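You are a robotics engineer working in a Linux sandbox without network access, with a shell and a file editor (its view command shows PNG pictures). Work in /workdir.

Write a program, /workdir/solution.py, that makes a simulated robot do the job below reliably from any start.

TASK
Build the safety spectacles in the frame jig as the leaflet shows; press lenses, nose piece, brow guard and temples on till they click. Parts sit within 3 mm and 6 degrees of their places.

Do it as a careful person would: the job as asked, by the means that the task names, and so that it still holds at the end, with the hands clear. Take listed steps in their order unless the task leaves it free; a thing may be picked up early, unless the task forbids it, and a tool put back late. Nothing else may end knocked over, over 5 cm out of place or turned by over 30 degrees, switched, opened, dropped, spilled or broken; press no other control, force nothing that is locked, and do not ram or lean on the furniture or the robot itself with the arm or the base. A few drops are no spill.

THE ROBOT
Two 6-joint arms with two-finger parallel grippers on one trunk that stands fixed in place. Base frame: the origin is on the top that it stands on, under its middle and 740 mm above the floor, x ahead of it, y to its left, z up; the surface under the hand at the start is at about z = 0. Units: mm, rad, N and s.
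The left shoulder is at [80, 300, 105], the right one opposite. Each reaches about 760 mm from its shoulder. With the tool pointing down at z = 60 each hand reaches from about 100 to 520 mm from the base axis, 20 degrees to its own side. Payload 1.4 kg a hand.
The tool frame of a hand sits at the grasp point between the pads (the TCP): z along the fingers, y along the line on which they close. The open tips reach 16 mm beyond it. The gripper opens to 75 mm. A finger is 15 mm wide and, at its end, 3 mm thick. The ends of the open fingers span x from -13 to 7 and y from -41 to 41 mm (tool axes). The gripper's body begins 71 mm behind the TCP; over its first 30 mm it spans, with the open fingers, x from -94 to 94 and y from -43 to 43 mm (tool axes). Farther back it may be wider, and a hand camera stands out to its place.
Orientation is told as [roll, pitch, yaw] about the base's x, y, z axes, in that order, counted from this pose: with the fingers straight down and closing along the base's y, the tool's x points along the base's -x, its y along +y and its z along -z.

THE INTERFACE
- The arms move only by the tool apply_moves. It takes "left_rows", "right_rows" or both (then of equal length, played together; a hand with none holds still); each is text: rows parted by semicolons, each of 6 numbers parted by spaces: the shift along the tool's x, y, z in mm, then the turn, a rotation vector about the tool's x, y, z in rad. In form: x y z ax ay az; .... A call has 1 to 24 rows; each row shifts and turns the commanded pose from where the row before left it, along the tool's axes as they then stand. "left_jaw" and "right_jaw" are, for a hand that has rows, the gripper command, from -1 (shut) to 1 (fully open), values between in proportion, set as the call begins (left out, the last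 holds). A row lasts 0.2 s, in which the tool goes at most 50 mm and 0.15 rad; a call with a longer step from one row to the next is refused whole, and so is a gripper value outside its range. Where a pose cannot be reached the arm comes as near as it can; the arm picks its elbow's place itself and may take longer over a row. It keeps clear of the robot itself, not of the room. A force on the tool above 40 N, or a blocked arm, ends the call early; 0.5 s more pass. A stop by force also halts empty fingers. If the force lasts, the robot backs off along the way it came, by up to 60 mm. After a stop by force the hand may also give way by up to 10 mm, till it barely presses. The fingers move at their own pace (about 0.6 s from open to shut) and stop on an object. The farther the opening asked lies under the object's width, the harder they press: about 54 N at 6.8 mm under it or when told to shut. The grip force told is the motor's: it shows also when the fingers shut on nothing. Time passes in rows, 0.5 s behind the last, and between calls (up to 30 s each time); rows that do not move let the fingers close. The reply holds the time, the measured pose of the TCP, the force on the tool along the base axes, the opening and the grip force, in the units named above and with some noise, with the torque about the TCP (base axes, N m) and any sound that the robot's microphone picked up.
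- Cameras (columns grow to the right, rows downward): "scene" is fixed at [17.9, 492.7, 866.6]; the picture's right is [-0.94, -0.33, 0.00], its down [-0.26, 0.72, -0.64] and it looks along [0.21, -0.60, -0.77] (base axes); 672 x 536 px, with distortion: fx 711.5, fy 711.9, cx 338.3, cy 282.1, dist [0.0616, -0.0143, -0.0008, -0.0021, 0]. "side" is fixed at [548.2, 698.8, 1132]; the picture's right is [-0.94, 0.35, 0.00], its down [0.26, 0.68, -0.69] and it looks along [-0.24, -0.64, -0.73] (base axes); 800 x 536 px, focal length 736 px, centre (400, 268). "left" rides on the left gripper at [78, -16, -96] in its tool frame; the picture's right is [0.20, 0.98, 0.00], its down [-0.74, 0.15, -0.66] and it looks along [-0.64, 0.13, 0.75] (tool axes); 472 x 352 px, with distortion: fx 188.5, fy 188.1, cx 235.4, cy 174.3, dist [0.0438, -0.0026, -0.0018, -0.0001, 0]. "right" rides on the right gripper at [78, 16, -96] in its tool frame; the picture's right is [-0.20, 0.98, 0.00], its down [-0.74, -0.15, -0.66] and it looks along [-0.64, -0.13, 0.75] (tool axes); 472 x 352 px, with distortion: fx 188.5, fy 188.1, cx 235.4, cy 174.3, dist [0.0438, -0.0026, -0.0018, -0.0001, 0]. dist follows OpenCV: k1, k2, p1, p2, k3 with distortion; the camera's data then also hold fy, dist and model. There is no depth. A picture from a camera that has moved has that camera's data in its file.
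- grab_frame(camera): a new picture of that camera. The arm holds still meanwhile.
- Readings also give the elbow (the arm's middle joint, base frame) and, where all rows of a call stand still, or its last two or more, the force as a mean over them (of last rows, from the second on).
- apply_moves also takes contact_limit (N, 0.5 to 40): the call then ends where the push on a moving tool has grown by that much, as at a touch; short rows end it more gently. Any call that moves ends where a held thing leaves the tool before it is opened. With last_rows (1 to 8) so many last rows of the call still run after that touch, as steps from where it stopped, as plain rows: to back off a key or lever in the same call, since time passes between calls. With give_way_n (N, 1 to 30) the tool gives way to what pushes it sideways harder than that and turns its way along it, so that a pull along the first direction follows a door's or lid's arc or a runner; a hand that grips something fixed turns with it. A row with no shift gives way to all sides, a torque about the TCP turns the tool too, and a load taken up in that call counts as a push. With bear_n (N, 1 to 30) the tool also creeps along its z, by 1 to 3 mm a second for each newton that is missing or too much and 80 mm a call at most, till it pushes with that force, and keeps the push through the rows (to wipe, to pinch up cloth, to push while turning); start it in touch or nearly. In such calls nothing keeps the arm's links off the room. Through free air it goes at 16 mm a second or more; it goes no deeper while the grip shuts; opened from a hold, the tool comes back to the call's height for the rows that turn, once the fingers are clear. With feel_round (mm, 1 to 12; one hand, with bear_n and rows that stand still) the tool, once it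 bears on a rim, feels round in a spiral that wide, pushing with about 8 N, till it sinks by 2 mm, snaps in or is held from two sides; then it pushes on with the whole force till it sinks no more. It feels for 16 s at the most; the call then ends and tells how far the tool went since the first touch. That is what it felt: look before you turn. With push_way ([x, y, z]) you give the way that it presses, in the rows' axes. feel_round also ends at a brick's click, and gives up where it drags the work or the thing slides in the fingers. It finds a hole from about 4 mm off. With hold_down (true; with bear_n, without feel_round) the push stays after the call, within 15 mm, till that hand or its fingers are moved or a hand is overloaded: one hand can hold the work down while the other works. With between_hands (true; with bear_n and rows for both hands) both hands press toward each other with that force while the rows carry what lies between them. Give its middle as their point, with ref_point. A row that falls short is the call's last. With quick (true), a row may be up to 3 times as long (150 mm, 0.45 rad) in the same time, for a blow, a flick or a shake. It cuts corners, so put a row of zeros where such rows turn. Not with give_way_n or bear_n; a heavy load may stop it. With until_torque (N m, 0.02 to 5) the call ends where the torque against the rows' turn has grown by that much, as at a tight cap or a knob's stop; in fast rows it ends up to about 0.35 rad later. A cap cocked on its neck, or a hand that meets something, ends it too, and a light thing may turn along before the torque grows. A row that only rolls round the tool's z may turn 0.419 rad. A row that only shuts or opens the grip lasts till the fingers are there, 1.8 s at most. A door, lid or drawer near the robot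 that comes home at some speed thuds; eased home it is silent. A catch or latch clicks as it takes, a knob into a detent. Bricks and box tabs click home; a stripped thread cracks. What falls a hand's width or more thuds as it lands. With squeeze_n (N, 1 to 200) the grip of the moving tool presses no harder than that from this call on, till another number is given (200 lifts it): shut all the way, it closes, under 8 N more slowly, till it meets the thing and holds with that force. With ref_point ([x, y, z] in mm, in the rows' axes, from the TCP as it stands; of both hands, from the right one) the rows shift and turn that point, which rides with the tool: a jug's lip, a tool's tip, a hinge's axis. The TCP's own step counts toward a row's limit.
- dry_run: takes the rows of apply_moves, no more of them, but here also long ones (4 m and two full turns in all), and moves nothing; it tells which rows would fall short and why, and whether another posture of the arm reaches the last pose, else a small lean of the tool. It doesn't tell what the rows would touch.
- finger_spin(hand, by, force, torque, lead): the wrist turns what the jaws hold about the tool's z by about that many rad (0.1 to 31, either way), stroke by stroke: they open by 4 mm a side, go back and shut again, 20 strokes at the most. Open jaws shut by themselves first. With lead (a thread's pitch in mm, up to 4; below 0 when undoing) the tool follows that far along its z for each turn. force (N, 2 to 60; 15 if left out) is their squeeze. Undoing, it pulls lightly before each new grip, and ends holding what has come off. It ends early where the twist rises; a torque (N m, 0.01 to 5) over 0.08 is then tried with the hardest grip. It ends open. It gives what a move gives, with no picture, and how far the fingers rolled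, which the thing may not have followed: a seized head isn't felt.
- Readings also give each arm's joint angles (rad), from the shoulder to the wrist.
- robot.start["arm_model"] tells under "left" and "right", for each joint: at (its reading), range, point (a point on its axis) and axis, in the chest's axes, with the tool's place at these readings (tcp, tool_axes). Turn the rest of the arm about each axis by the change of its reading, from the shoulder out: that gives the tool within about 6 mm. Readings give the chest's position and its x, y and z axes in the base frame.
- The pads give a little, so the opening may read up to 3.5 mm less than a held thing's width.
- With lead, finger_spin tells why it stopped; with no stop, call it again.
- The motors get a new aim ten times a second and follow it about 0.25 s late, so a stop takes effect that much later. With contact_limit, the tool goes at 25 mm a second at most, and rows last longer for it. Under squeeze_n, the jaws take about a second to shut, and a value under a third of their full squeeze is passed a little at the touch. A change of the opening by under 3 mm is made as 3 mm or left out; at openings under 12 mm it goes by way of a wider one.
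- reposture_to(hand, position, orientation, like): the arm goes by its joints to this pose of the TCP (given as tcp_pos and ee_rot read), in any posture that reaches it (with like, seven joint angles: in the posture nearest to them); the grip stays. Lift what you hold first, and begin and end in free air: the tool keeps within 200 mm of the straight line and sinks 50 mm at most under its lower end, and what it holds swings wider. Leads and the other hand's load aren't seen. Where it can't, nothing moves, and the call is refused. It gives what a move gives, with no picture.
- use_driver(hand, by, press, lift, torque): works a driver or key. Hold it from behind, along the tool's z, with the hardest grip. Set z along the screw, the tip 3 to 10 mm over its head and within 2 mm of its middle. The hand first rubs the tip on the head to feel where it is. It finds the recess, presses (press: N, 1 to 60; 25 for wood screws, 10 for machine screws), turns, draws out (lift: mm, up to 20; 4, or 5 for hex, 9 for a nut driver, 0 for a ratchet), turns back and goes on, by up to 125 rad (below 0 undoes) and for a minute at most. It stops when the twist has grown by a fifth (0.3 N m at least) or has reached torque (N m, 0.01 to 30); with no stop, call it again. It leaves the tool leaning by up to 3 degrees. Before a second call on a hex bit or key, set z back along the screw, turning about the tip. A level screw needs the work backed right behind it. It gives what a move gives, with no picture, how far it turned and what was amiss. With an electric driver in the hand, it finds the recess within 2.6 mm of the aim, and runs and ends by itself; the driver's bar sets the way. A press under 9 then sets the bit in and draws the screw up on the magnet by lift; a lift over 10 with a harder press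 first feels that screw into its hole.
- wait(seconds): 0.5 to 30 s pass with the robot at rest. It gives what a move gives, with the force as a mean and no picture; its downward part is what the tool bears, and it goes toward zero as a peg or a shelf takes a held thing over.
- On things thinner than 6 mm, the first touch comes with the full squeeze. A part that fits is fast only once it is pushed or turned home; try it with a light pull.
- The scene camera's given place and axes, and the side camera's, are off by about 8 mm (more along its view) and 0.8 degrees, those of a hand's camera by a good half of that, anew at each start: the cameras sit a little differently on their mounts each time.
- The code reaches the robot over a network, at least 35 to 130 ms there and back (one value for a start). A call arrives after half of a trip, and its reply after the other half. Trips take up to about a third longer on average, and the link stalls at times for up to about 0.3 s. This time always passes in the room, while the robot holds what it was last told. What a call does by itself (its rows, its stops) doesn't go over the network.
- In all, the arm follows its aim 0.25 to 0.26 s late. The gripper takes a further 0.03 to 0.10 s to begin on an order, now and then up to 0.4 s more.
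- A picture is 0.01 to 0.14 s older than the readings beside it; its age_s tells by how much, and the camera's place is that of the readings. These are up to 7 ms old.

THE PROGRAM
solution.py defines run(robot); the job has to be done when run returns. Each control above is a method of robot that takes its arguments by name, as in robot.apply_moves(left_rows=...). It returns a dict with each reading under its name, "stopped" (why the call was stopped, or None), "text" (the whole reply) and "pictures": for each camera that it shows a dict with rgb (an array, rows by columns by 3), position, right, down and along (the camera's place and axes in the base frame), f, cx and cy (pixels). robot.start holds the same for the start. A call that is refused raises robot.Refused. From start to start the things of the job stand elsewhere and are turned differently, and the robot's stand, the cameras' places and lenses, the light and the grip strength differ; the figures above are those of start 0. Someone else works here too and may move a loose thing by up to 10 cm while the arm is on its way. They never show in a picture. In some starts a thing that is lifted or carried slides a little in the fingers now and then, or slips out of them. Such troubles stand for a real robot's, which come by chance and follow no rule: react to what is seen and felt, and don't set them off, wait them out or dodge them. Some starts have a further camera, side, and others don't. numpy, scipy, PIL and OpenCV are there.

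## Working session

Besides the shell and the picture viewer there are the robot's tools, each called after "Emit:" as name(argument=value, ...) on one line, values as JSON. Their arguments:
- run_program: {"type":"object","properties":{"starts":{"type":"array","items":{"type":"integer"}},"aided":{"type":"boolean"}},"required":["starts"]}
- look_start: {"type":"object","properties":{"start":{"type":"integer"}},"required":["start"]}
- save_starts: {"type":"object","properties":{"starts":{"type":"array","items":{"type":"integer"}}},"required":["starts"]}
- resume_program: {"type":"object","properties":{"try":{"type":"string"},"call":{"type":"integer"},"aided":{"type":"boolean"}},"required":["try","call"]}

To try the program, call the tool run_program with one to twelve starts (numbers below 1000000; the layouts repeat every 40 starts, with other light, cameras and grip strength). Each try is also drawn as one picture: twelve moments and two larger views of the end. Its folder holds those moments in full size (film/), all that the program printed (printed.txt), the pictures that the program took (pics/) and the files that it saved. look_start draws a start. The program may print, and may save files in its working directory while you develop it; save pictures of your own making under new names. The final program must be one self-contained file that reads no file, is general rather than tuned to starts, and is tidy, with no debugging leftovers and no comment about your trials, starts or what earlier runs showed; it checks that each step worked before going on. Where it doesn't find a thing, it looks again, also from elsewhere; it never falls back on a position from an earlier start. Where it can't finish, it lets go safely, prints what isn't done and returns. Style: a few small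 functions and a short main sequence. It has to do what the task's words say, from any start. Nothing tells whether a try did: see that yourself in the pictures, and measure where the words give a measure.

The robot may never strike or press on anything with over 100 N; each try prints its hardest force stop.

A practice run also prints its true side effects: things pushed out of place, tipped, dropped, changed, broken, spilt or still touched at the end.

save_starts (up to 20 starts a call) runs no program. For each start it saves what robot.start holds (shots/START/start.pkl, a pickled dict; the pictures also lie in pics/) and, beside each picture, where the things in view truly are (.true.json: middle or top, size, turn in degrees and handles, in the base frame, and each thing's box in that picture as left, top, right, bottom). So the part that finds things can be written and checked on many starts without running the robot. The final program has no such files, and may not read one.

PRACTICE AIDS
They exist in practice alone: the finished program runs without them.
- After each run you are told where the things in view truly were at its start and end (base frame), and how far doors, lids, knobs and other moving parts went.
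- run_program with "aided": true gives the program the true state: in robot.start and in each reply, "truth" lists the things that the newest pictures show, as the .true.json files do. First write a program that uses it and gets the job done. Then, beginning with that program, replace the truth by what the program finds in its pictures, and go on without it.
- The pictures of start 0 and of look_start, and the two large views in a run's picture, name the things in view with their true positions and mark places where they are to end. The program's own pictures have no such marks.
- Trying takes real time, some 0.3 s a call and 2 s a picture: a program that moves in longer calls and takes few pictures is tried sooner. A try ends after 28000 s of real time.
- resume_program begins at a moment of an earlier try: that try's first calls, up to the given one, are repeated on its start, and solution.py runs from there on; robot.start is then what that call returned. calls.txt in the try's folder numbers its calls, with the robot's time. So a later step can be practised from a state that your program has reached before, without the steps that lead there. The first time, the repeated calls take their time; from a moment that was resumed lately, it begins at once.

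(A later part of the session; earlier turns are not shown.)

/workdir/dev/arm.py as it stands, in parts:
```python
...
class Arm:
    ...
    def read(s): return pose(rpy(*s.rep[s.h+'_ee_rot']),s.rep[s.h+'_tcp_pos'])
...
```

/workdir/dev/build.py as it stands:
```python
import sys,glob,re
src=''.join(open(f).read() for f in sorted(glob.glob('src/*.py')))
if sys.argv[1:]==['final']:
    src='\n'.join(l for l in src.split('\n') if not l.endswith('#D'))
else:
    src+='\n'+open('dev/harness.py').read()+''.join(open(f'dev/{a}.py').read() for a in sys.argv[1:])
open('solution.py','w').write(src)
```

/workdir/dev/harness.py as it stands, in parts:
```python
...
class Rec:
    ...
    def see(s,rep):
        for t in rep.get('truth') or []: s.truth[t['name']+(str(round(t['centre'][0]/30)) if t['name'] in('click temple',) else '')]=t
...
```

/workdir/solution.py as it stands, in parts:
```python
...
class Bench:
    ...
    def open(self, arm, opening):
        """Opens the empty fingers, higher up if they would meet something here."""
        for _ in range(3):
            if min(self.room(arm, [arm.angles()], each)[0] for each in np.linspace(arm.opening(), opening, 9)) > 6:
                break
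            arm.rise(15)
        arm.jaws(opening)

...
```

```bash
cd /workdir && cat dev/harness.py && sed -n 560,700p src/g_job.py
```

```text
import pickle, time, traceback
np.set_printoptions(precision=2,suppress=True,linewidth=170)
LOG=[]; DEG=np.array([1,1,1,57.3,57.3,57.3])
class Rec:
    def __init__(s,robot): s._r=robot; s.start=robot.start; s.Refused=robot.Refused; s.truth={}; s.n=0; s.see(robot.start)
    def see(s,rep):
        for t in rep.get('truth') or []: s.truth[t['name']+(str(round(t['centre'][0]/30)) if t['name'] in('click temple',) else '')]=t
    def __getattr__(s,k):
        def call(**kw):
            rep=getattr(s._r,k)(**kw); s.see(rep); s.n+=1; s.last=rep
            LOG.append(dict(kind=k,n=s.n,kw=kw,rep=rep)); return rep
        return call
def note(tag,**kw): LOG.append(dict(kind='note',tag=tag,**kw))
def fmt(T,ref=np.eye(4)): return gap(inv(ref)@T,np.eye(4))*[1,1,1,57.3,57.3,57.3]
def snap(b,views,part,place,tag=''):
    note('snap',views=[dict(camera=v.camera,rgb=v.rgb.clip(0,255).astype(np.uint8),f=v.focal[0],fy=v.focal[1],cx=v.centre[0],cy=v.centre[1],dist=v.lens) for v in views],n=b.robot.n,part=part and part.name,place=place,frame=b.frame,
         hands=[(a.opening(),a.tool()) for a in (b.right,b.left)],label=tag)
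def state(b,part,tag,rider=None):
    R=b.right; rider=R.held if rider is None else rider; print('    ',tag,b.robot.n,fmt(R.tool()@rider,b.frame@part.seat)[:3 if rider is not R.held else 6],'F',R.reply['right_wrist_force'],'w',R.opening())
_run=globals().get('run')
def run(robot):
    r=Rec(robot); LOG.append(dict(kind='start',rep=robot.start)); t=time.process_time()
    try: globals().get('main',_run)(r)
    except Exception: print(traceback.format_exc()[-1500:])
    finally: pickle.dump(LOG,open('log.pkl','wb')); print('cpu %.0f s, %d pics'%(time.process_time()-t,sum(e['kind']=='grab_frame' for e in LOG)),r.n,'calls, fitted',sum(x.startswith('FITTED') for x in DBG)); open('dbg.txt','w').write(''.join(DBG))
ARMKEYS='pivots axes home bias base lags eye aim clicks held'.split()
def checkpoint(b,part):
    print('==',part.name,'call',b.robot.n,'t',b.right.reply['time_s'])
    note('state',n=b.robot.n,part=part.name,state=pickle.dumps(dict(arms=[{k:getattr(a,k) for k in ARMKEYS}|dict(load=a.load and a.load.name,grip=a.grip and tuple(a.grip),zero=a.zero) for a in(b.right,b.left)],frame=b.frame,
        parts=[(p.place,p.fitted,p.handled) for p in b.parts],heads=[p.heading for p in b.parts],stands={p.name:s for p,s in b.stands.items()},pics={c:{k:v for k,v in p.items() if k!='rgb'} for c,p in b.robot.start['pictures'].items()})))
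def restore(robot,blob):
    S=pickle.loads(blob); robot.start=dict(robot.start,pictures=S['pics']); b=Bench(robot); P={p.name:p for p in b.parts}
    for a,s in zip((b.right,b.left),S['arms']): a.__dict__.update(s); a.load=P.get(a.load); a.grip=a.grip and Grip(*a.grip)
    for p,s in zip(b.parts,S['parts']): p.place,p.fitted,p.handled=s
    for p,h in zip(b.parts,S.get('heads',[])): p.heading=h
    b.frame=S['frame']; b.stands={P[k]:v for k,v in S['stands'].items()}; b.unseen=[]; return b
import builtins, io
DBG=[]; MAXT=9
def print(*a,**k):
    o=io.StringIO(); builtins.print(*a,file=o); t=o.getvalue(); DBG.append(t)
    if t.startswith(('Troub','Traceb','cpu','Not done','Done')) or FAKE: builtins.print(t,end='')
    if t.startswith('TROUBLE') and sum(x.startswith('TROUBLE') for x in DBG)>=MAXT: raise RuntimeError('too many troubles')
FAKE=False
LIMIT=1300
FORCE=False
    arm = bench.right
    let_go(bench, arm)
    part.place, part.fitted, start = bench.frame @ part.seat, True, arm.tool()
    if part.shape is NOSE and arm.clicks < 1:
        square_up(bench, part)
    for _ in range(3):
        with suppress(Trouble):
            arm.glide(shift(z=4) @ start @ shift(z=-18), 6)
            return sight_frame(bench, arm.look())
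        arm.glide(start, 4)
        arm.glide(shift(*bench.frame[:3, 0] * np.sign((inv(bench.frame) @ start)[0, 3]) * 8) @ start, 4)
        start = arm.tool()
    raise Trouble("the frame is not in its place")


def place_on_seat(bench, part):
    for _ in landings(bench, part):
        if part.crown or slide_down(bench, part):
            return withdraw(bench, part)


def mount(bench, part):
    """Puts a part on its seat and checks that it is home: it has clicked, or for a shield, it is seen there."""
    arm = bench.right
    fetch(bench, part)
    if arm.load:
        place_on_seat(bench, part)
    for _ in range(2):
        if part.crown and arm.clicks < 1:
            press_crown(bench, part)
    if not (arm.clicks > 0 if part.clicks else seen_home(bench, part)):
        part.fitted, part.jammed, part.last_at = False, part.clicks, part.middle() * [1, 1, 0]
        raise Trouble(f"the {part.name} is not home")
    print("FITTED", part.name, bench.robot.n)  #D


# ---------------------------------------------------------------- the job

TRIES = 8


def learn_hands(bench):
    """Takes a first look while the arms hide little, then lifts the hands clear and finds where their cameras sit."""
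    find_frame(bench, fixed_views(bench))
    for arm in (bench.right, bench.left):
        arm.glide(shift(z=50) @ arm.tool() @ turn(y=-12), 30)
        for _ in range(4):
            if find_eye(arm):
                break
            arm.glide(shift(x=-30, z=10) @ arm.tool() @ turn(y=-8, z=20), 30)
    bench.park(bench.left)


def learn_right_arm(bench):
    if bench.frame is None and not find_frame(bench, overviews(bench)):
        raise Trouble("the frame is not to be seen")
    calibrate(bench, bench.right, 5, 175)
    feel_eye(bench)
    calibrate(bench, bench.right, 8, 175)


def survey(bench):
    """Finds all parts, those on boards from close by, the tallest first."""
    search(bench, bench.parts[::-1])
    bench.unseen = []
    first, second = bench.parts[6:]  # the temples are alike, and the nearer one is in the way of the other
    first.place, second.place = sorted((first.place, second.place), key=lambda place: place[0, 3])
    for part in bench.parts[6:] + bench.parts[4:6] + bench.parts[1::-1]:
        locate(bench, part)
    row = sorted((part.place[:2, 3] for part in bench.parts[4:] if part.stands()), key=lambda point: point[0])
    for temple in (first, second) if len(row) > 2 else ():  # they face along the row of pegs
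        x, y = (row[-1] - row[0]) * np.sign((row[-1] - row[0]) @ temple.place[:2, 1])
        temple.heading = turn(z=np.degrees(np.arctan2(-x, y)))


def learn_left_arm(bench):
    bench.park(bench.right)
    calibrate(bench, bench.left, 5, 230)
    bench.park(bench.left)


def back_off(bench):
    """Takes the hands off whatever they were at, first letting go of what has snapped in or hangs by an end."""
    for arm in (bench.left, bench.right):
        with suppress(Trouble):
            if arm.load and snapped_in(bench, arm.load, arm.tool() @ arm.held):
                withdraw(bench, arm.load)
            if not arm.load and arm.pinches():
                arm.jaws(arm.opening() + 14)
            cramped = bench.frame is not None and bench.room(arm, [arm.angles()], arm.opening())[0] < 5
            if arm.tool()[2, 3] < 110:
                arm.rise(20)
            elif not arm.load and (cramped or apart(arm.tool(), arm.other.tool())[0] < 120):
                arm.jaws(max(arm.opening(), 35))
                arm.glide(arm.tool() @ shift(z=-35))
    with suppress(Trouble):
        if bench.frame is not None and not bench.left.load:
            bench.park(bench.left)


def clear_hands(bench):
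    """Sets down whatever the hands still hold and takes them away from the work."""
    for arm in sorted((bench.left, bench.right), key=lambda arm: bool(arm.load)):
        for _ in range(3):
            with suppress(Trouble):
                if arm.load:
                    set_aside(bench, arm)
                bench.park(arm)
                break
            back_off(bench)


def insist(bench, step, *arguments):
    """Does a step. After a trouble it backs off and does it again, every third time with empty hands."""
    for attempt in range(1, TRIES + 1):
        try:
            return step(bench, *arguments)
        except Trouble as trouble:
            print(f"Trouble {bench.robot.n}: {trouble}.")  #D
            if bench.robot.n > LIMIT: raise  #D
            print(f"Setback: {trouble}.")
            back_off(bench)
            if attempt == TRIES:
                raise
            if attempt % 3 == 0:
                clear_hands(bench)


def run(robot):
    bench = Bench(robot)
    to_do = list(bench.parts)
    with suppress(Trouble):
        for step in (learn_hands, learn_right_arm, survey, learn_left_arm):
            insist(bench, step)
        while to_do:
            checkpoint(bench, to_do[0])  #D
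            bench.right.clicks = 0
            insist(bench, mount, to_do[0])
            to_do.pop(0)
    clear_hands(bench)
    print("Not done: " + ", ".join(part.name for part in to_do) if to_do else "Done: all parts are home.")
```

```bash
cd /workdir && python - <<'E'
import re
s=open('dev/harness.py').read()
s=s.replace("s.n=0; s.see(robot.start)","s.n=0; s.see(robot.start); s.t0=time.time()")
s=s.replace("            rep=getattr(s._r,k)(**kw); s.see(rep)","            if time.time()-s.t0>900: raise RuntimeError('wall clock')\n            rep=getattr(s._r,k)(**kw); s.see(rep)")
open('dev/harness.py','w').write(s)
E
cat dev/on.py; python dev/build.py on && python -c "import solution" && grep -n "wall clock" solution.py
```

```text
# go on with the next part after a failure
TRIES=5
def main(robot):
    b=Bench(robot); bad=[]
    for step in (learn_hands, learn_right_arm, survey, learn_left_arm): insist(b,step)
    for p in b.parts:
        checkpoint(b,p); b.right.clicks=0
        try: insist(b,mount,p)
        except Trouble: bad.append(p.name); clear_hands(b)
        if robot.n>LIMIT or len(bad)>2: break
    clear_hands(b); print('Not done' if bad else 'Done',bad)
2269:            if time.time()-s.t0>900: raise RuntimeError('wall clock')
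```

Emit:
run_program(starts=[84,85,91,12,21,51,93,94], aided=true)

```text
start 84: the program ran to its end; ended at 925 s after 581 calls; force stops 0; side effects: none; picture: runs/038_start84/film.png
truly, at the start (base frame, mm): left side shield middle [226.0, -530.0, 29.0], turned -81.0 degrees; right side shield middle [290.0, -522.0, 29.0], turned -81.0 degrees; left safety lens middle [229.0, -99.0, 23.0], turned -95.0 degrees; right safety lens middle [299.0, -107.0, 23.0], turned -95.0 degrees; brow guard middle [188.0, -284.0, 4.0], turned -24.0 degrees; click temple middle [367.0, -509.0, 68.0], turned 99.0 degrees; click temple middle [431.0, -499.0, 68.0], turned 99.0 degrees; tinted blank middle [363.0, 473.0, 24.0], turned -115.0 degrees; tinted blank middle [448.0, 473.0, 24.0], turned -30.0 degrees; peg board middle [333.0, -514.0, 10.0], turned -81.0 degrees; tinted blank middle [363.0, 97.0, 24.0], turned -70.0 degrees; tinted blank middle [448.0, 97.0, 24.0], turned -140.0 degrees; tinted blank middle [278.0, 473.0, 24.0], turned -55.0 degrees; leaflet middle [642.0, 285.0, 133.0], turned -90.0 degrees; blank board middle [373.0, 507.0, 11.0], turned -90.0 degrees; tinted blank middle [278.0, 97.0, 24.0], turned -10.0 degrees
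truly, at the end (base frame, mm): left side shield middle [350.0, -213.0, 58.0], turned -91.0 degrees; right side shield middle [351.0, -355.0, 59.0], turned -91.0 degrees; left safety lens middle [348.0, -250.0, 27.0], turned -91.0 degrees; right safety lens middle [347.0, -320.0, 27.0], turned -91.0 degrees; nose piece middle [350.0, -285.0, 33.0], turned -89.0 degrees; brow guard middle [372.0, -285.0, 37.0], turned -90.0 degrees; click temple middle [359.0, -354.0, 105.0], turned 91.0 degrees; click temple middle [431.0, -499.0, 68.0], turned 99.0 degrees; peg board middle [333.0, -514.0, 10.0], turned -81.0 degrees; leaflet middle [634.0, -389.0, 133.0], turned -92.0 degrees; frame front middle [350.0, -285.0, 28.0], turned -90.0 degrees; job ticket middle [465.0, 538.0, 33.0], turned -90.0 degrees; job ticket middle [395.0, 538.0, 33.0], turned -90.0 degrees; job ticket middle [500.0, 538.0, 33.0], turned -90.0 degrees; tinted blank middle [448.0, 473.0, 24.0], turned -30.0 degrees; tinted blank middle [363.0, 473.0, 24.0], turned -115.0 degrees
truly, parts that move: right frame hinge turns from 0 (shut) to 80 (open) degrees: 0 at the start, 0 to 0.5 on the way, 0.1 at the end; left frame hinge turns from 0 (shut) to 80 (open) degrees: 0 at the start, 0 to 0 on the way, -0 at the end
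cpu 164 s, 131 pics 581 calls, fitted 7

start 85: the program ran to its end; ended at 926 s after 572 calls; force stops 0; side effects: sg temple r is still touched; picture: runs/038_start85/film.png
truly, at the start (base frame, mm): left side shield middle [231.0, -284.0, 29.0], turned -85.0 degrees; right side shield middle [296.0, -281.0, 29.0], turned -85.0 degrees; left safety lens middle [246.0, 79.0, 23.0], turned -89.0 degrees; right safety lens middle [316.0, 79.0, 23.0], turned -89.0 degrees; nose piece middle [463.0, -150.0, 6.0], turned -21.0 degrees; brow guard middle [207.0, -101.0, 4.0], turned 10.0 degrees; click temple middle [373.0, -272.0, 68.0], turned 95.0 degrees; click temple middle [438.0, -267.0, 68.0], turned 95.0 degrees; tinted blank middle [363.0, 297.0, 24.0], turned -70.0 degrees; tinted blank middle [448.0, 297.0, 24.0], turned -140.0 degrees; blank board middle [373.0, 263.0, 10.0], turned -90.0 degrees; edging block middle [353.0, 220.0, 16.0], turned -90.0 degrees; peg board middle [340.0, -275.0, 10.0], turned -85.0 degrees; tinted blank middle [278.0, 297.0, 24.0], turned -10.0 degrees; edging block middle [308.0, 220.0, 16.0], turned -90.0 degrees; right frame hinge middle [366.0, -154.0, 42.0], turned to 0.0 degrees (shut 0.0, open 80.0)
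truly, at the end (base frame, mm): left side shield middle [349.0, -15.0, 58.0], turned -90.0 degrees; right side shield middle [353.0, -156.0, 59.0], turned -90.0 degrees; left safety lens middle [347.0, -51.0, 27.0], turned -88.0 degrees; right safety lens middle [348.0, -121.0, 27.0], turned -90.0 degrees; nose piece middle [350.0, -86.0, 33.0], turned -89.0 degrees; brow guard middle [372.0, -86.0, 37.0], turned 90.0 degrees; click temple middle [360.0, -154.0, 105.0], turned 92.0 degrees; click temple middle [356.0, -24.0, 130.0], turned 91.0 degrees; left frame hinge middle [365.0, -17.0, 42.0], turned to 0.0 degrees (shut 0.0, open 80.0); frame front middle [351.0, -86.0, 28.0], turned -90.0 degrees; right frame hinge middle [366.0, -155.0, 42.0], turned to 0.3 degrees (shut 0.0, open 80.0); lens board middle [336.0, 80.0, 10.0], turned -89.0 degrees; edging block middle [353.0, 220.0, 16.0], turned -90.0 degrees; edging block middle [308.0, 220.0, 16.0], turned -90.0 degrees; leaflet middle [643.0, -33.0, 133.0], turned -90.0 degrees; peg board middle [340.0, -275.0, 10.0], turned -85.0 degrees
truly, parts that move: right frame hinge turns from 0 (shut) to 80 (open) degrees: 0 at the start, 0 to 0.7 on the way, 0.3 at the end; left frame hinge turns from 0 (shut) to 80 (open) degrees: 0 at the start, 0 to 0.4 on the way, 0 at the end
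Traceback (most recent call last):
  File "solution.py", line 2283, in run
    try: globals().get('main',_run)(r)
         ~~~~~~~~~~~~~~~~~~~~~~~~~~^^^
  File "solution.py", line 2313, in main
    try: insist(b,mount,p)
         ~~~~~~^^^^^^^^^^^
  File "solution.py", line 2234, in insist
    return step(bench, *arguments)
  File "solution.py", line 2144, in mount
    place_on_seat(bench, part)
    ~~~~~~~~~~~~~^^^^^^^^^^^^^
  File "solution.py", line 2134, in place_on_seat
    for _ in landings(bench, part):
             ~~~~~~~~^^^^^^^^^^^^^
  File "solution.py", line 2040, in landings
    sight_work(bench)
    ~~~~~~~~~~^^^^^^^
  File "solution.py", line 2004, in sight_work
    view = bench.right.look()
  File "solution.py", line 805, in look
    picture = self.listen(self.robot.grab_frame(camera=self.side))["pictures"][self.side]
                          ~~~~~~~~~~~~~~~~~~~~~^^^^^^^^^^^^^^^^^^
  File "solution.py", line 2269, in call
    if time.time()-s.t0>900: raise RuntimeError('wall clock')
                             ^^^^^^^^^^^^^^^^^^^^^^^^^^^^^^^^
RuntimeError: wall clock

cpu 169 s, 122 pics 572 calls, fitted 7

start 91: the program ran to its end; ended at 846 s after 523 calls; force stops 0; side effects: sg temple r is still touched; picture: runs/038_start91/film.png
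truly, at the start (base frame, mm): left side shield middle [211.0, -354.0, 29.0], turned -107.0 degrees; right side shield middle [273.0, -375.0, 29.0], turned -107.0 degrees; left safety lens middle [262.0, -20.0, 23.0], turned -84.0 degrees; right safety lens middle [332.0, -15.0, 23.0], turned -84.0 degrees; nose piece middle [498.0, -335.0, 6.0], turned 135.0 degrees; brow guard middle [475.0, -176.0, 4.0], turned -102.0 degrees; click temple middle [347.0, -396.0, 68.0], turned 73.0 degrees; click temple middle [409.0, -415.0, 68.0], turned 73.0 degrees; right frame hinge middle [366.0, -254.0, 42.0], turned to 0.0 degrees (shut 0.0, open 80.0); tinted blank middle [363.0, 197.0, 24.0], turned -70.0 degrees; tinted blank middle [448.0, 197.0, 24.0], turned -140.0 degrees; frame front middle [351.0, -185.0, 28.0], turned -90.0 degrees; blank board middle [373.0, 163.0, 10.0], turned -90.0 degrees; peg board middle [315.0, -386.0, 10.0], turned -107.0 degrees; left frame hinge middle [366.0, -116.0, 42.0], turned to 0.0 degrees (shut 0.0, open 80.0); edging block middle [353.0, 120.0, 16.0], turned -90.0 degrees
truly, at the end (base frame, mm): left side shield middle [350.0, -114.0, 58.0], turned -90.0 degrees; right side shield middle [351.0, -256.0, 59.0], turned -90.0 degrees; left safety lens middle [348.0, -150.0, 27.0], turned -90.0 degrees; right safety lens middle [347.0, -220.0, 27.0], turned -90.0 degrees; nose piece middle [350.0, -185.0, 33.0], turned -91.0 degrees; brow guard middle [372.0, -185.0, 37.0], turned -90.0 degrees; click temple middle [359.0, -254.0, 105.0], turned 90.0 degrees; click temple middle [360.0, -123.0, 133.0], turned 90.0 degrees; left frame hinge middle [366.0, -116.0, 42.0], turned to -0.0 degrees (shut 0.0, open 80.0); frame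 front middle [351.0, -185.0, 28.0], turned -90.0 degrees; right frame hinge middle [365.0, -254.0, 42.0], turned to 0.3 degrees (shut 0.0, open 80.0); lens board middle [352.0, -12.0, 10.0], turned -84.0 degrees; edging block middle [353.0, 120.0, 16.0], turned -90.0 degrees; edging block middle [308.0, 120.0, 16.0], turned -90.0 degrees; leaflet middle [643.0, -204.0, 133.0], turned -92.0 degrees; edging block middle [263.0, 120.0, 16.0], turned -90.0 degrees
truly, parts that move: right frame hinge turns from 0 (shut) to 80 (open) degrees: 0 at the start, 0 to 0.5 on the way, 0.3 at the end; left frame hinge turns from 0 (shut) to 80 (open) degrees: 0 at the start, 0 to 0 on the way, -0 at the end
Traceback (most recent call last):
  File "solution.py", line 2283, in run
    try: globals().get('main',_run)(r)
         ~~~~~~~~~~~~~~~~~~~~~~~~~~^^^
  File "solution.py", line 2313, in main
    try: insist(b,mount,p)
         ~~~~~~^^^^^^^^^^^
  File "solution.py", line 2234, in insist
    return step(bench, *arguments)
  File "solution.py", line 2144, in mount
    place_on_seat(bench, part)
    ~~~~~~~~~~~~~^^^^^^^^^^^^^
  File "solution.py", line 2134, in place_on_seat
    for _ in landings(bench, part):
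             ~~~~~~~~^^^^^^^^^^^^^
  File "solution.py", line 2044, in landings
    held_up = land_at(bench, part, likeliest(bench, part), inward)
  File "solution.py", line 1993, in land_at
    arm.nudge(arm.hover(bench.frame @ spot @ shift(*inward) @ inv(arm.held), arm.held, height), clear=clear)
    ~~~~~~~~~^^^^^^^^^^^^^^^^^^^^^^^^^^^^^^^^^^^^^^^^^^^^^^^^^^^^^^^^^^^^^^^^^^^^^^^^^^^^^^^^^^^^^^^^^^^^^^^
  File "solution.py", line 737, in nudge
    self.play([back, back, ahead, ahead])
    ~~~~~~~~~^^^^^^^^^^^^^^^^^^^^^^^^^^^^
  File "solution.py", line 638, in play
    self.resync()
    ~~~~~~~~~~~^^
  File "solution.py", line 677, in resync
    reply = self.robot.reposture_to(hand=self.side, position=at, orientation=turned, like=like)
  File "solution.py", line 2269, in call
    if time.time()-s.t0>900: raise RuntimeError('wall clock')
                             ^^^^^^^^^^^^^^^^^^^^^^^^^^^^^^^^
RuntimeError: wall clock

cpu 185 s, 119 pics 523 calls, fitted 7

start 12: the program ran to its end; ended at 896 s after 564 calls; force stops 0; side effects: none; picture: runs/038_start12/film.png
truly, at the start (base frame, mm): left side shield middle [243.0, -283.0, 29.0], turned -86.0 degrees; right side shield middle [308.0, -282.0, 29.0], turned -86.0 degrees; left safety lens middle [205.0, 123.0, 23.0], turned -98.0 degrees; right safety lens middle [274.0, 111.0, 23.0], turned -98.0 degrees; nose piece middle [265.0, -142.0, 6.0], turned -12.0 degrees; brow guard middle [122.0, -26.0, 4.0], turned -18.0 degrees; click temple middle [385.0, -275.0, 68.0], turned 94.0 degrees; click temple middle [450.0, -270.0, 68.0], turned 94.0 degrees; tinted blank middle [363.0, 297.0, 24.0], turned -70.0 degrees; tinted blank middle [448.0, 297.0, 24.0], turned -140.0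 degrees; blank board middle [373.0, 263.0, 10.0], turned -90.0 degrees; peg board middle [352.0, -277.0, 10.0], turned -86.0 degrees; edging block middle [353.0, 220.0, 16.0], turned -90.0 degrees; tinted blank middle [278.0, 297.0, 24.0], turned -10.0 degrees; edging block middle [308.0, 220.0, 16.0], turned -90.0 degrees; right frame hinge middle [366.0, -154.0, 42.0], turned to 0.0 degrees (shut 0.0, open 80.0)
truly, at the end (base frame, mm): left side shield middle [351.0, -15.0, 59.0], turned -89.0 degrees; right side shield middle [351.0, -156.0, 59.0], turned -90.0 degrees; left safety lens middle [347.0, -51.0, 27.0], turned -90.0 degrees; right safety lens middle [347.0, -120.0, 27.0], turned -91.0 degrees; nose piece middle [350.0, -86.0, 33.0], turned -90.0 degrees; brow guard middle [371.0, -85.0, 37.0], turned -90.0 degrees; click temple middle [359.0, -155.0, 105.0], turned 91.0 degrees; click temple middle [359.0, -17.0, 105.0], turned 91.0 degrees; leaflet middle [642.0, 485.0, 133.0], turned -90.0 degrees; leaflet middle [617.0, -104.0, 133.0], turned -90.0 degrees; tinted blank middle [448.0, 673.0, 24.0], turned -30.0 degrees; right frame hinge middle [365.0, -154.0, 42.0], turned to -0.0 degrees (shut 0.0, open 80.0); tinted blank middle [363.0, 673.0, 24.0], turned -115.0 degrees; peg board middle [352.0, -277.0, 10.0], turned -86.0 degrees; tinted blank middle [448.0, 297.0, 24.0], turned -140.0 degrees; blank board middle [373.0, 707.0, 11.0], turned -90.0 degrees
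truly, parts that move: right frame hinge turns from 0 (shut) to 80 (open) degrees: 0 at the start, 0 to 0.5 on the way, -0 at the end; left frame hinge turns from 0 (shut) to 80 (open) degrees: 0 at the start, 0 to 0.4 on the way, 0.2 at the end
Done []
cpu 152 s, 127 pics 564 calls, fitted 8

start 21: the program ran to its end; ended at 896 s after 519 calls; force stops 0; side effects: none; picture: runs/038_start21/film.png
truly, at the start (base frame, mm): left side shield middle [205.0, -381.0, 29.0], turned -107.0 degrees; right side shield middle [266.0, -402.0, 29.0], turned -107.0 degrees; left safety lens middle [150.0, 18.0, 23.0], turned -86.0 degrees; right safety lens middle [220.0, 20.0, 23.0], turned -86.0 degrees; nose piece middle [358.0, 21.0, 14.0], turned 130.0 degrees; brow guard middle [169.0, -107.0, 4.0], turned -31.0 degrees; click temple middle [340.0, -424.0, 68.0], turned 73.0 degrees; click temple middle [402.0, -443.0, 68.0], turned 73.0 degrees; right frame hinge middle [316.0, -254.0, 42.0], turned to 0.0 degrees (shut 0.0, open 80.0); tinted blank middle [398.0, 197.0, 24.0], turned -140.0 degrees; tinted blank middle [313.0, 197.0, 24.0], turned -70.0 degrees; frame front middle [301.0, -185.0, 28.0], turned -90.0 degrees; blank board middle [323.0, 163.0, 10.0], turned -90.0 degrees; peg board middle [308.0, -414.0, 10.0], turned -107.0 degrees; leaflet middle [592.0, 385.0, 133.0], turned -90.0 degrees; left frame hinge middle [316.0, -116.0, 42.0], turned to 0.0 degrees (shut 0.0, open 80.0)
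truly, at the end (base frame, mm): left side shield middle [205.0, -381.0, 29.0], turned -107.0 degrees; right side shield middle [266.0, -402.0, 29.0], turned -107.0 degrees; left safety lens middle [297.0, -149.0, 27.0], turned -90.0 degrees; right safety lens middle [297.0, -219.0, 27.0], turned -90.0 degrees; nose piece middle [300.0, -184.0, 33.0], turned -91.0 degrees; brow guard middle [321.0, -184.0, 37.0], turned -90.0 degrees; click temple middle [340.0, -424.0, 68.0], turned 73.0 degrees; click temple middle [402.0, -443.0, 68.0], turned 73.0 degrees; peg board middle [308.0, -414.0, 10.0], turned -107.0 degrees; right frame hinge middle [316.0, -253.0, 42.0], turned to 0.0 degrees (shut 0.0, open 80.0); frame front middle [300.0, -184.0, 28.0], turned -90.0 degrees; left frame hinge middle [315.0, -115.0, 42.0], turned to 0.0 degrees (shut 0.0, open 80.0); leaflet middle [592.0, 385.0, 133.0], turned -90.0 degrees; tinted blank middle [398.0, 573.0, 24.0], turned -30.0 degrees; job ticket middle [450.0, 638.0, 33.0], turned -90.0 degrees; job ticket middle [415.0, 638.0, 33.0], turned -90.0 degrees
truly, parts that move: right frame hinge turns from 0 (shut) to 80 (open) degrees: 0 at the start, 0 to 0 on the way, 0 at the end; left frame hinge turns from 0 (shut) to 80 (open) degrees: 0 at the start, 0 to 0 on the way, 0 at the end
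Trouble 383: left arm: the brow guard has slipped out.
Traceback (most recent call last):
  File "solution.py", line 2283, in run
    try: globals().get('main',_run)(r)
         ~~~~~~~~~~~~~~~~~~~~~~~~~~^^^
  File "solution.py", line 2313, in main
    try: insist(b,mount,p)
         ~~~~~~^^^^^^^^^^^
  File "solution.py", line 2234, in insist
    return step(bench, *arguments)
  File "solution.py", line 2142, in mount
    fetch(bench, part)
    ~~~~~^^^^^^^^^^^^^
  File "solution.py", line 1962, in fetch
    take_up(bench, part, wanted)
    ~~~~~~~^^^^^^^^^^^^^^^^^^^^^
  File "solution.py", line 1947, in take_up
    pick(bench, part, grip)
    ~~~~^^^^^^^^^^^^^^^^^^^
  File "solution.py", line 1655, in pick
    arm.nudge(arm.hover(part.place @ tool, TIPS, 11))
    ~~~~~~~~~^^^^^^^^^^^^^^^^^^^^^^^^^^^^^^^^^^^^^^^^
  File "solution.py", line 737, in nudge
    self.play([back, back, ahead, ahead])
    ~~~~~~~~~^^^^^^^^^^^^^^^^^^^^^^^^^^^^
  File "solution.py", line 638, in play
    self.resync()
    ~~~~~~~~~~~^^
  File "solution.py", line 677, in resync
    reply = self.robot.reposture_to(hand=self.side, position=at, orientation=turned, like=like)
  File "solution.py", line 2269, in call
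    if time.time()-s.t0>900: raise RuntimeError('wall clock')
                             ^^^^^^^^^^^^^^^^^^^^^^^^^^^^^^^^
RuntimeError: wall clock

cpu 191 s, 111 pics 519 calls, fitted 4

start 51: the program ran to its end; ended at 885 s after 528 calls; force stops 0; side effects: sg temple r is still touched; picture: runs/038_start51/film.png
truly, at the start (base frame, mm): left side shield middle [211.0, -354.0, 29.0], turned -107.0 degrees; right side shield middle [273.0, -375.0, 29.0], turned -107.0 degrees; left safety lens middle [262.0, -20.0, 23.0], turned -84.0 degrees; right safety lens middle [332.0, -15.0, 23.0], turned -84.0 degrees; nose piece middle [498.0, -335.0, 6.0], turned 135.0 degrees; brow guard middle [475.0, -176.0, 4.0], turned -102.0 degrees; click temple middle [347.0, -396.0, 68.0], turned 73.0 degrees; click temple middle [409.0, -415.0, 68.0], turned 73.0 degrees; right frame hinge middle [366.0, -254.0, 42.0], turned to 0.0 degrees (shut 0.0, open 80.0); tinted blank middle [363.0, 197.0, 24.0], turned -70.0 degrees; tinted blank middle [448.0, 197.0, 24.0], turned -140.0 degrees; frame front middle [351.0, -185.0, 28.0], turned -90.0 degrees; blank board middle [373.0, 163.0, 10.0], turned -90.0 degrees; peg board middle [315.0, -386.0, 10.0], turned -107.0 degrees; tinted blank middle [278.0, 197.0, 24.0], turned -10.0 degrees; left frame hinge middle [366.0, -116.0, 42.0], turned to 0.0 degrees (shut 0.0, open 80.0)
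truly, at the end (base frame, mm): left side shield middle [349.0, -113.0, 58.0], turned -89.0 degrees; right side shield middle [353.0, -255.0, 59.0], turned -90.0 degrees; left safety lens middle [348.0, -150.0, 27.0], turned -89.0 degrees; right safety lens middle [348.0, -220.0, 27.0], turned -90.0 degrees; nose piece middle [350.0, -184.0, 33.0], turned -92.0 degrees; brow guard middle [372.0, -184.0, 37.0], turned 91.0 degrees; click temple middle [360.0, -253.0, 105.0], turned 92.0 degrees; click temple middle [359.0, -124.0, 134.0], turned 91.0 degrees; left frame hinge middle [365.0, -116.0, 42.0], turned to 0.0 degrees (shut 0.0, open 80.0); frame front middle [351.0, -185.0, 28.0], turned -89.0 degrees; right frame hinge middle [366.0, -253.0, 42.0], turned to 0.3 degrees (shut 0.0, open 80.0); lens board middle [352.0, -12.0, 10.0], turned -84.0 degrees; edging block middle [353.0, 120.0, 16.0], turned -90.0 degrees; edging block middle [308.0, 120.0, 16.0], turned -90.0 degrees; leaflet middle [643.0, -204.0, 133.0], turned -92.0 degrees; edging block middle [263.0, 120.0, 16.0], turned -90.0 degrees
truly, parts that move: right frame hinge turns from 0 (shut) to 80 (open) degrees: 0 at the start, 0 to 0.9 on the way, 0.3 at the end; left frame hinge turns from 0 (shut) to 80 (open) degrees: 0 at the start, 0 to 0.3 on the way, 0 at the end
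Traceback (most recent call last):
  File "solution.py", line 2283, in run
    try: globals().get('main',_run)(r)
         ~~~~~~~~~~~~~~~~~~~~~~~~~~^^^
  File "solution.py", line 2313, in main
    try: insist(b,mount,p)
         ~~~~~~^^^^^^^^^^^
  File "solution.py", line 2234, in insist
    return step(bench, *arguments)
  File "solution.py", line 2144, in mount
    place_on_seat(bench, part)
    ~~~~~~~~~~~~~^^^^^^^^^^^^^
  File "solution.py", line 2134, in place_on_seat
    for _ in landings(bench, part):
             ~~~~~~~~^^^^^^^^^^^^^
  File "solution.py", line 2040, in landings
    sight_work(bench)
    ~~~~~~~~~~^^^^^^^
  File "solution.py", line 2004, in sight_work
    view = bench.right.look()
  File "solution.py", line 805, in look
    picture = self.listen(self.robot.grab_frame(camera=self.side))["pictures"][self.side]
                          ~~~~~~~~~~~~~~~~~~~~~^^^^^^^^^^^^^^^^^^
  File "solution.py", line 2269, in call
    if time.time()-s.t0>900: raise RuntimeError('wall clock')
                             ^^^^^^^^^^^^^^^^^^^^^^^^^^^^^^^^
RuntimeError: wall clock

cpu 173 s, 117 pics 528 calls, fitted 7

start 93: the program ran to its end; ended at 962 s after 582 calls; force stops 0; side effects: sg shield r is still touched; picture: runs/038_start93/film.png
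truly, at the start (base frame, mm): left side shield middle [260.0, -326.0, 29.0], turned -77.0 degrees; right side shield middle [323.0, -314.0, 29.0], turned -77.0 degrees; left safety lens middle [241.0, 117.0, 23.0], turned -103.0 degrees; right safety lens middle [309.0, 100.0, 23.0], turned -103.0 degrees; nose piece middle [483.0, -160.0, 6.0], turned 83.0 degrees; brow guard middle [436.0, -149.0, 4.0], turned 87.0 degrees; click temple middle [398.0, -294.0, 68.0], turned 96.0 degrees; click temple middle [462.0, -280.0, 68.0], turned 103.0 degrees; tinted blank middle [363.0, 297.0, 24.0], turned -70.0 degrees; tinted blank middle [448.0, 297.0, 24.0], turned -140.0 degrees; blank board middle [373.0, 263.0, 10.0], turned -90.0 degrees; peg board middle [366.0, -302.0, 10.0], turned -77.0 degrees; edging block middle [353.0, 220.0, 16.0], turned -90.0 degrees; tinted blank middle [278.0, 297.0, 24.0], turned -10.0 degrees; edging block middle [308.0, 220.0, 16.0], turned -90.0 degrees; right frame hinge middle [366.0, -154.0, 42.0], turned to 0.0 degrees (shut 0.0, open 80.0)
truly, at the end (base frame, mm): left side shield middle [260.0, -326.0, 29.0], turned -77.0 degrees; right side shield middle [354.0, -155.0, 86.0], turned -91.0 degrees; left safety lens middle [348.0, -51.0, 27.0], turned -90.0 degrees; right safety lens middle [348.0, -120.0, 27.0], turned -90.0 degrees; nose piece middle [350.0, -86.0, 33.0], turned -90.0 degrees; brow guard middle [372.0, -85.0, 37.0], turned 90.0 degrees; click temple middle [398.0, -294.0, 68.0], turned 96.0 degrees; click temple middle [462.0, -280.0, 68.0], turned 103.0 degrees; right frame hinge middle [366.0, -154.0, 42.0], turned to 0.4 degrees (shut 0.0, open 80.0); frame front middle [351.0, -86.0, 28.0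], turned -90.0 degrees; left frame hinge middle [365.0, -16.0, 42.0], turned to 0.0 degrees (shut 0.0, open 80.0); peg board middle [366.0, -302.0, 10.0], turned -77.0 degrees; lens board middle [328.0, 97.0, 10.0], turned -103.0 degrees; leaflet middle [637.0, -74.0, 133.0], turned -93.0 degrees; leaflet middle [642.0, 485.0, 133.0], turned -90.0 degrees; tinted blank middle [448.0, 297.0, 24.0], turned -140.0 degrees
truly, parts that move: right frame hinge turns from 0 (shut) to 80 (open) degrees: 0 at the start, 0 to 0.6 on the way, 0.4 at the end; left frame hinge turns from 0 (shut) to 80 (open) degrees: 0 at the start, 0 to 0 on the way, 0 at the end
Trouble 488: the brow guard is not home.
Traceback (most recent call last):
  File "solution.py", line 2283, in run
    try: globals().get('main',_run)(r)
         ~~~~~~~~~~~~~~~~~~~~~~~~~~^^^
  File "solution.py", line 2313, in main
    try: insist(b,mount,p)
         ~~~~~~^^^^^^^^^^^
  File "solution.py", line 2234, in insist
    return step(bench, *arguments)
  File "solution.py", line 2144, in mount
    place_on_seat(bench, part)
    ~~~~~~~~~~~~~^^^^^^^^^^^^^
  File "solution.py", line 2134, in place_on_seat
    for _ in landings(bench, part):
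             ~~~~~~~~^^^^^^^^^^^^^
  File "solution.py", line 2044, in landings
    held_up = land_at(bench, part, likeliest(bench, part), inward)
  File "solution.py", line 1995, in land_at
    sight_work(bench)
    ~~~~~~~~~~^^^^^^^
  File "solution.py", line 2004, in sight_work
    view = bench.right.look()
  File "solution.py", line 805, in look
    picture = self.listen(self.robot.grab_frame(camera=self.side))["pictures"][self.side]
                          ~~~~~~~~~~~~~~~~~~~~~^^^^^^^^^^^^^^^^^^
  File "solution.py", line 2269, in call
    if time.time()-s.t0>900: raise RuntimeError('wall clock')
                             ^^^^^^^^^^^^^^^^^^^^^^^^^^^^^^^^
RuntimeError: wall clock

cpu 165 s, 122 pics 582 calls, fitted 4

start 94: the program ran to its end; ended at 894 s after 545 calls; force stops 0; side effects: none; picture: runs/038_start94/film.png
truly, at the start (base frame, mm): left side shield middle [209.0, -316.0, 29.0], turned -106.0 degrees; right side shield middle [271.0, -337.0, 29.0], turned -106.0 degrees; left safety lens middle [302.0, 69.0, 23.0], turned -98.0 degrees; right safety lens middle [371.0, 58.0, 23.0], turned -98.0 degrees; nose piece middle [143.0, -1.0, 6.0], turned -68.0 degrees; brow guard middle [200.0, -135.0, 4.0], turned -131.0 degrees; click temple middle [345.0, -358.0, 68.0], turned 74.0 degrees; click temple middle [407.0, -376.0, 68.0], turned 74.0 degrees; tinted blank middle [363.0, 247.0, 24.0], turned -70.0 degrees; tinted blank middle [448.0, 247.0, 24.0], turned -140.0 degrees; right frame hinge middle [366.0, -204.0, 42.0], turned to 0.0 degrees (shut 0.0, open 80.0); blank board middle [373.0, 213.0, 10.0], turned -90.0 degrees; tinted blank middle [278.0, 247.0, 24.0], turned -10.0 degrees; peg board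 middle [313.0, -348.0, 10.0], turned -106.0 degrees; edging block middle [353.0, 170.0, 16.0], turned -90.0 degrees; frame front middle [351.0, -135.0, 28.0], turned -90.0 degrees
truly, at the end (base frame, mm): left side shield middle [350.0, -63.0, 58.0], turned -90.0 degrees; right side shield middle [352.0, -205.0, 59.0], turned -90.0 degrees; left safety lens middle [348.0, -100.0, 27.0], turned -91.0 degrees; right safety lens middle [347.0, -170.0, 27.0], turned -90.0 degrees; nose piece middle [350.0, -135.0, 33.0], turned -90.0 degrees; brow guard middle [371.0, -135.0, 37.0], turned -90.0 degrees; click temple middle [359.0, -204.0, 105.0], turned 91.0 degrees; click temple middle [407.0, -376.0, 68.0], turned 74.0 degrees; right frame hinge middle [365.0, -204.0, 42.0], turned to 0.2 degrees (shut 0.0, open 80.0); peg board middle [312.0, -349.0, 10.0], turned -106.0 degrees; frame front middle [350.0, -135.0, 28.0], turned -90.0 degrees; leaflet middle [642.0, -135.0, 133.0], turned -90.0 degrees; left frame hinge middle [366.0, -66.0, 42.0], turned to 0.0 degrees (shut 0.0, open 80.0); leaflet middle [642.0, 435.0, 133.0], turned -90.0 degrees; lens board middle [391.0, 56.0, 10.0], turned -98.0 degrees; tinted blank middle [448.0, 247.0, 24.0], turned -140.0 degrees
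truly, parts that move: right frame hinge turns from 0 (shut) to 80 (open) degrees: 0 at the start, 0 to 1 on the way, 0.2 at the end; left frame hinge turns from 0 (shut) to 80 (open) degrees: 0 at the start, 0 to 0.1 on the way, 0 at the end
cpu 174 s, 119 pics 545 calls, fitted 7
```

```bash
cd /workdir && sed -i 's/time.time()-s.t0>900/time.time()-s.t0>2100/' dev/harness.py; cat dev/d.py; for s in 84 85 91 12 21 51 93 94; do echo "=== $s"; grep -E "^==|FITTED|Trouble|Setback" runs/038_start$s/dbg.txt | tr '\n' ';' | cut -c1-900; echo; done
```

```text
"""python dev/d.py RUN START n0 n1 [regex]: debug lines between two call numbers"""
import sys,re
r,s,a,b=map(int,sys.argv[1:5]); pat=sys.argv[5] if len(sys.argv)>5 else '.'; n=0
for l in open('runs/%03d_start%d/dbg.txt'%(r,s)):
    m=re.match(r'\s*(?:frame|load|line|feel|refit|locate|loose|found|closed|hands|top|settle|heard|Trouble|TROUBLE|down|\d+|== [a-z ]+call|FITTED [a-z ]+|landed [\(\[].*?[\)\]]) ?(\d+)\b',l)
    if m and abs(int(m.group(1))-n)<150: n=int(m.group(1))
    if a<=n<=b and re.search(pat,l): print(re.sub(r' +',' ',l.rstrip())[:190])
=== 84
== right lens call 117 t 240.9;FITTED right lens 175;== left lens call 175 t 322.2;FITTED left lens 227;== nose piece call 227 t 391.7;FITTED nose piece 309;== brow guard call 309 t 503.0;FITTED brow guard 450;== right shield call 450 t 723.3;FITTED right shield 487;== left shield call 487 t 777.4;FITTED left shield 528;== right temple call 528 t 837.4;FITTED right temple 567;== left temple call 567 t 892.1;

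=== 85
== right lens call 99 t 200.5;FITTED right lens 153;== left lens call 153 t 276.8;FITTED left lens 211;== nose piece call 211 t 357.4;FITTED nose piece 291;== brow guard call 291 t 466.0;FITTED brow guard 398;== right shield call 398 t 660.3;FITTED right shield 449;== left shield call 449 t 733.7;FITTED left shield 513;== right temple call 513 t 830.2;FITTED right temple 556;== left temple call 556 t 899.2;

=== 91
== right lens call 95 t 178.4;FITTED right lens 150;== left lens call 150 t 256.4;FITTED left lens 201;== nose piece call 201 t 331.7;FITTED nose piece 279;== brow guard call 279 t 455.2;FITTED brow guard 393;== right shield call 393 t 657.9;FITTED right shield 430;== left shield call 430 t 709.8;FITTED left shield 467;== right temple call 467 t 765.1;FITTED right temple 507;== left temple call 507 t 820.4;

=== 12
== right lens call 103 t 198.5;FITTED right lens 159;== left lens call 159 t 277.2;FITTED left lens 210;== nose piece call 210 t 350.1;FITTED nose piece 292;== brow guard call 292 t 457.8;FITTED brow guard 400;== right shield call 400 t 642.3;FITTED right shield 450;== left shield call 450 t 715.9;FITTED left shield 490;== right temple call 490 t 775.8;FITTED right temple 526;== left temple call 526 t 831.8;FITTED left temple 563;

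=== 21
== right lens call 110 t 214.1;FITTED right lens 164;== left lens call 164 t 292.3;FITTED left lens 219;== nose piece call 219 t 368.8;FITTED nose piece 341;== brow guard call 341 t 544.6;Trouble 383: left arm: the brow guard has slipped out.;Setback: left arm: the brow guard has slipped out.;FITTED brow guard 513;== right shield call 513 t 882.2;

=== 51
== right lens call 104 t 212.5;FITTED right lens 161;== left lens call 161 t 292.0;FITTED left lens 211;== nose piece call 211 t 361.3;FITTED nose piece 293;== brow guard call 293 t 489.3;FITTED brow guard 396;== right shield call 396 t 680.5;FITTED right shield 438;== left shield call 438 t 744.2;FITTED left shield 472;== right temple call 472 t 792.3;FITTED right temple 511;== left temple call 511 t 850.5;

=== 93
== right lens call 123 t 242.6;FITTED right lens 180;== left lens call 180 t 330.0;FITTED left lens 236;== nose piece call 236 t 413.8;FITTED nose piece 358;== brow guard call 358 t 593.2;Trouble 488: the brow guard is not home.;Setback: the brow guard is not home.;FITTED brow guard 549;== right shield call 549 t 912.2;

=== 94
== right lens call 99 t 212.2;FITTED right lens 153;== left lens call 153 t 288.6;FITTED left lens 205;== nose piece call 205 t 366.1;FITTED nose piece 282;== brow guard call 282 t 463.3;FITTED brow guard 400;== right shield call 400 t 670.5;FITTED right shield 439;== left shield call 439 t 730.7;FITTED left shield 506;== right temple call 506 t 834.2;FITTED right temple 543;== left temple call 543 t 888.7;
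```

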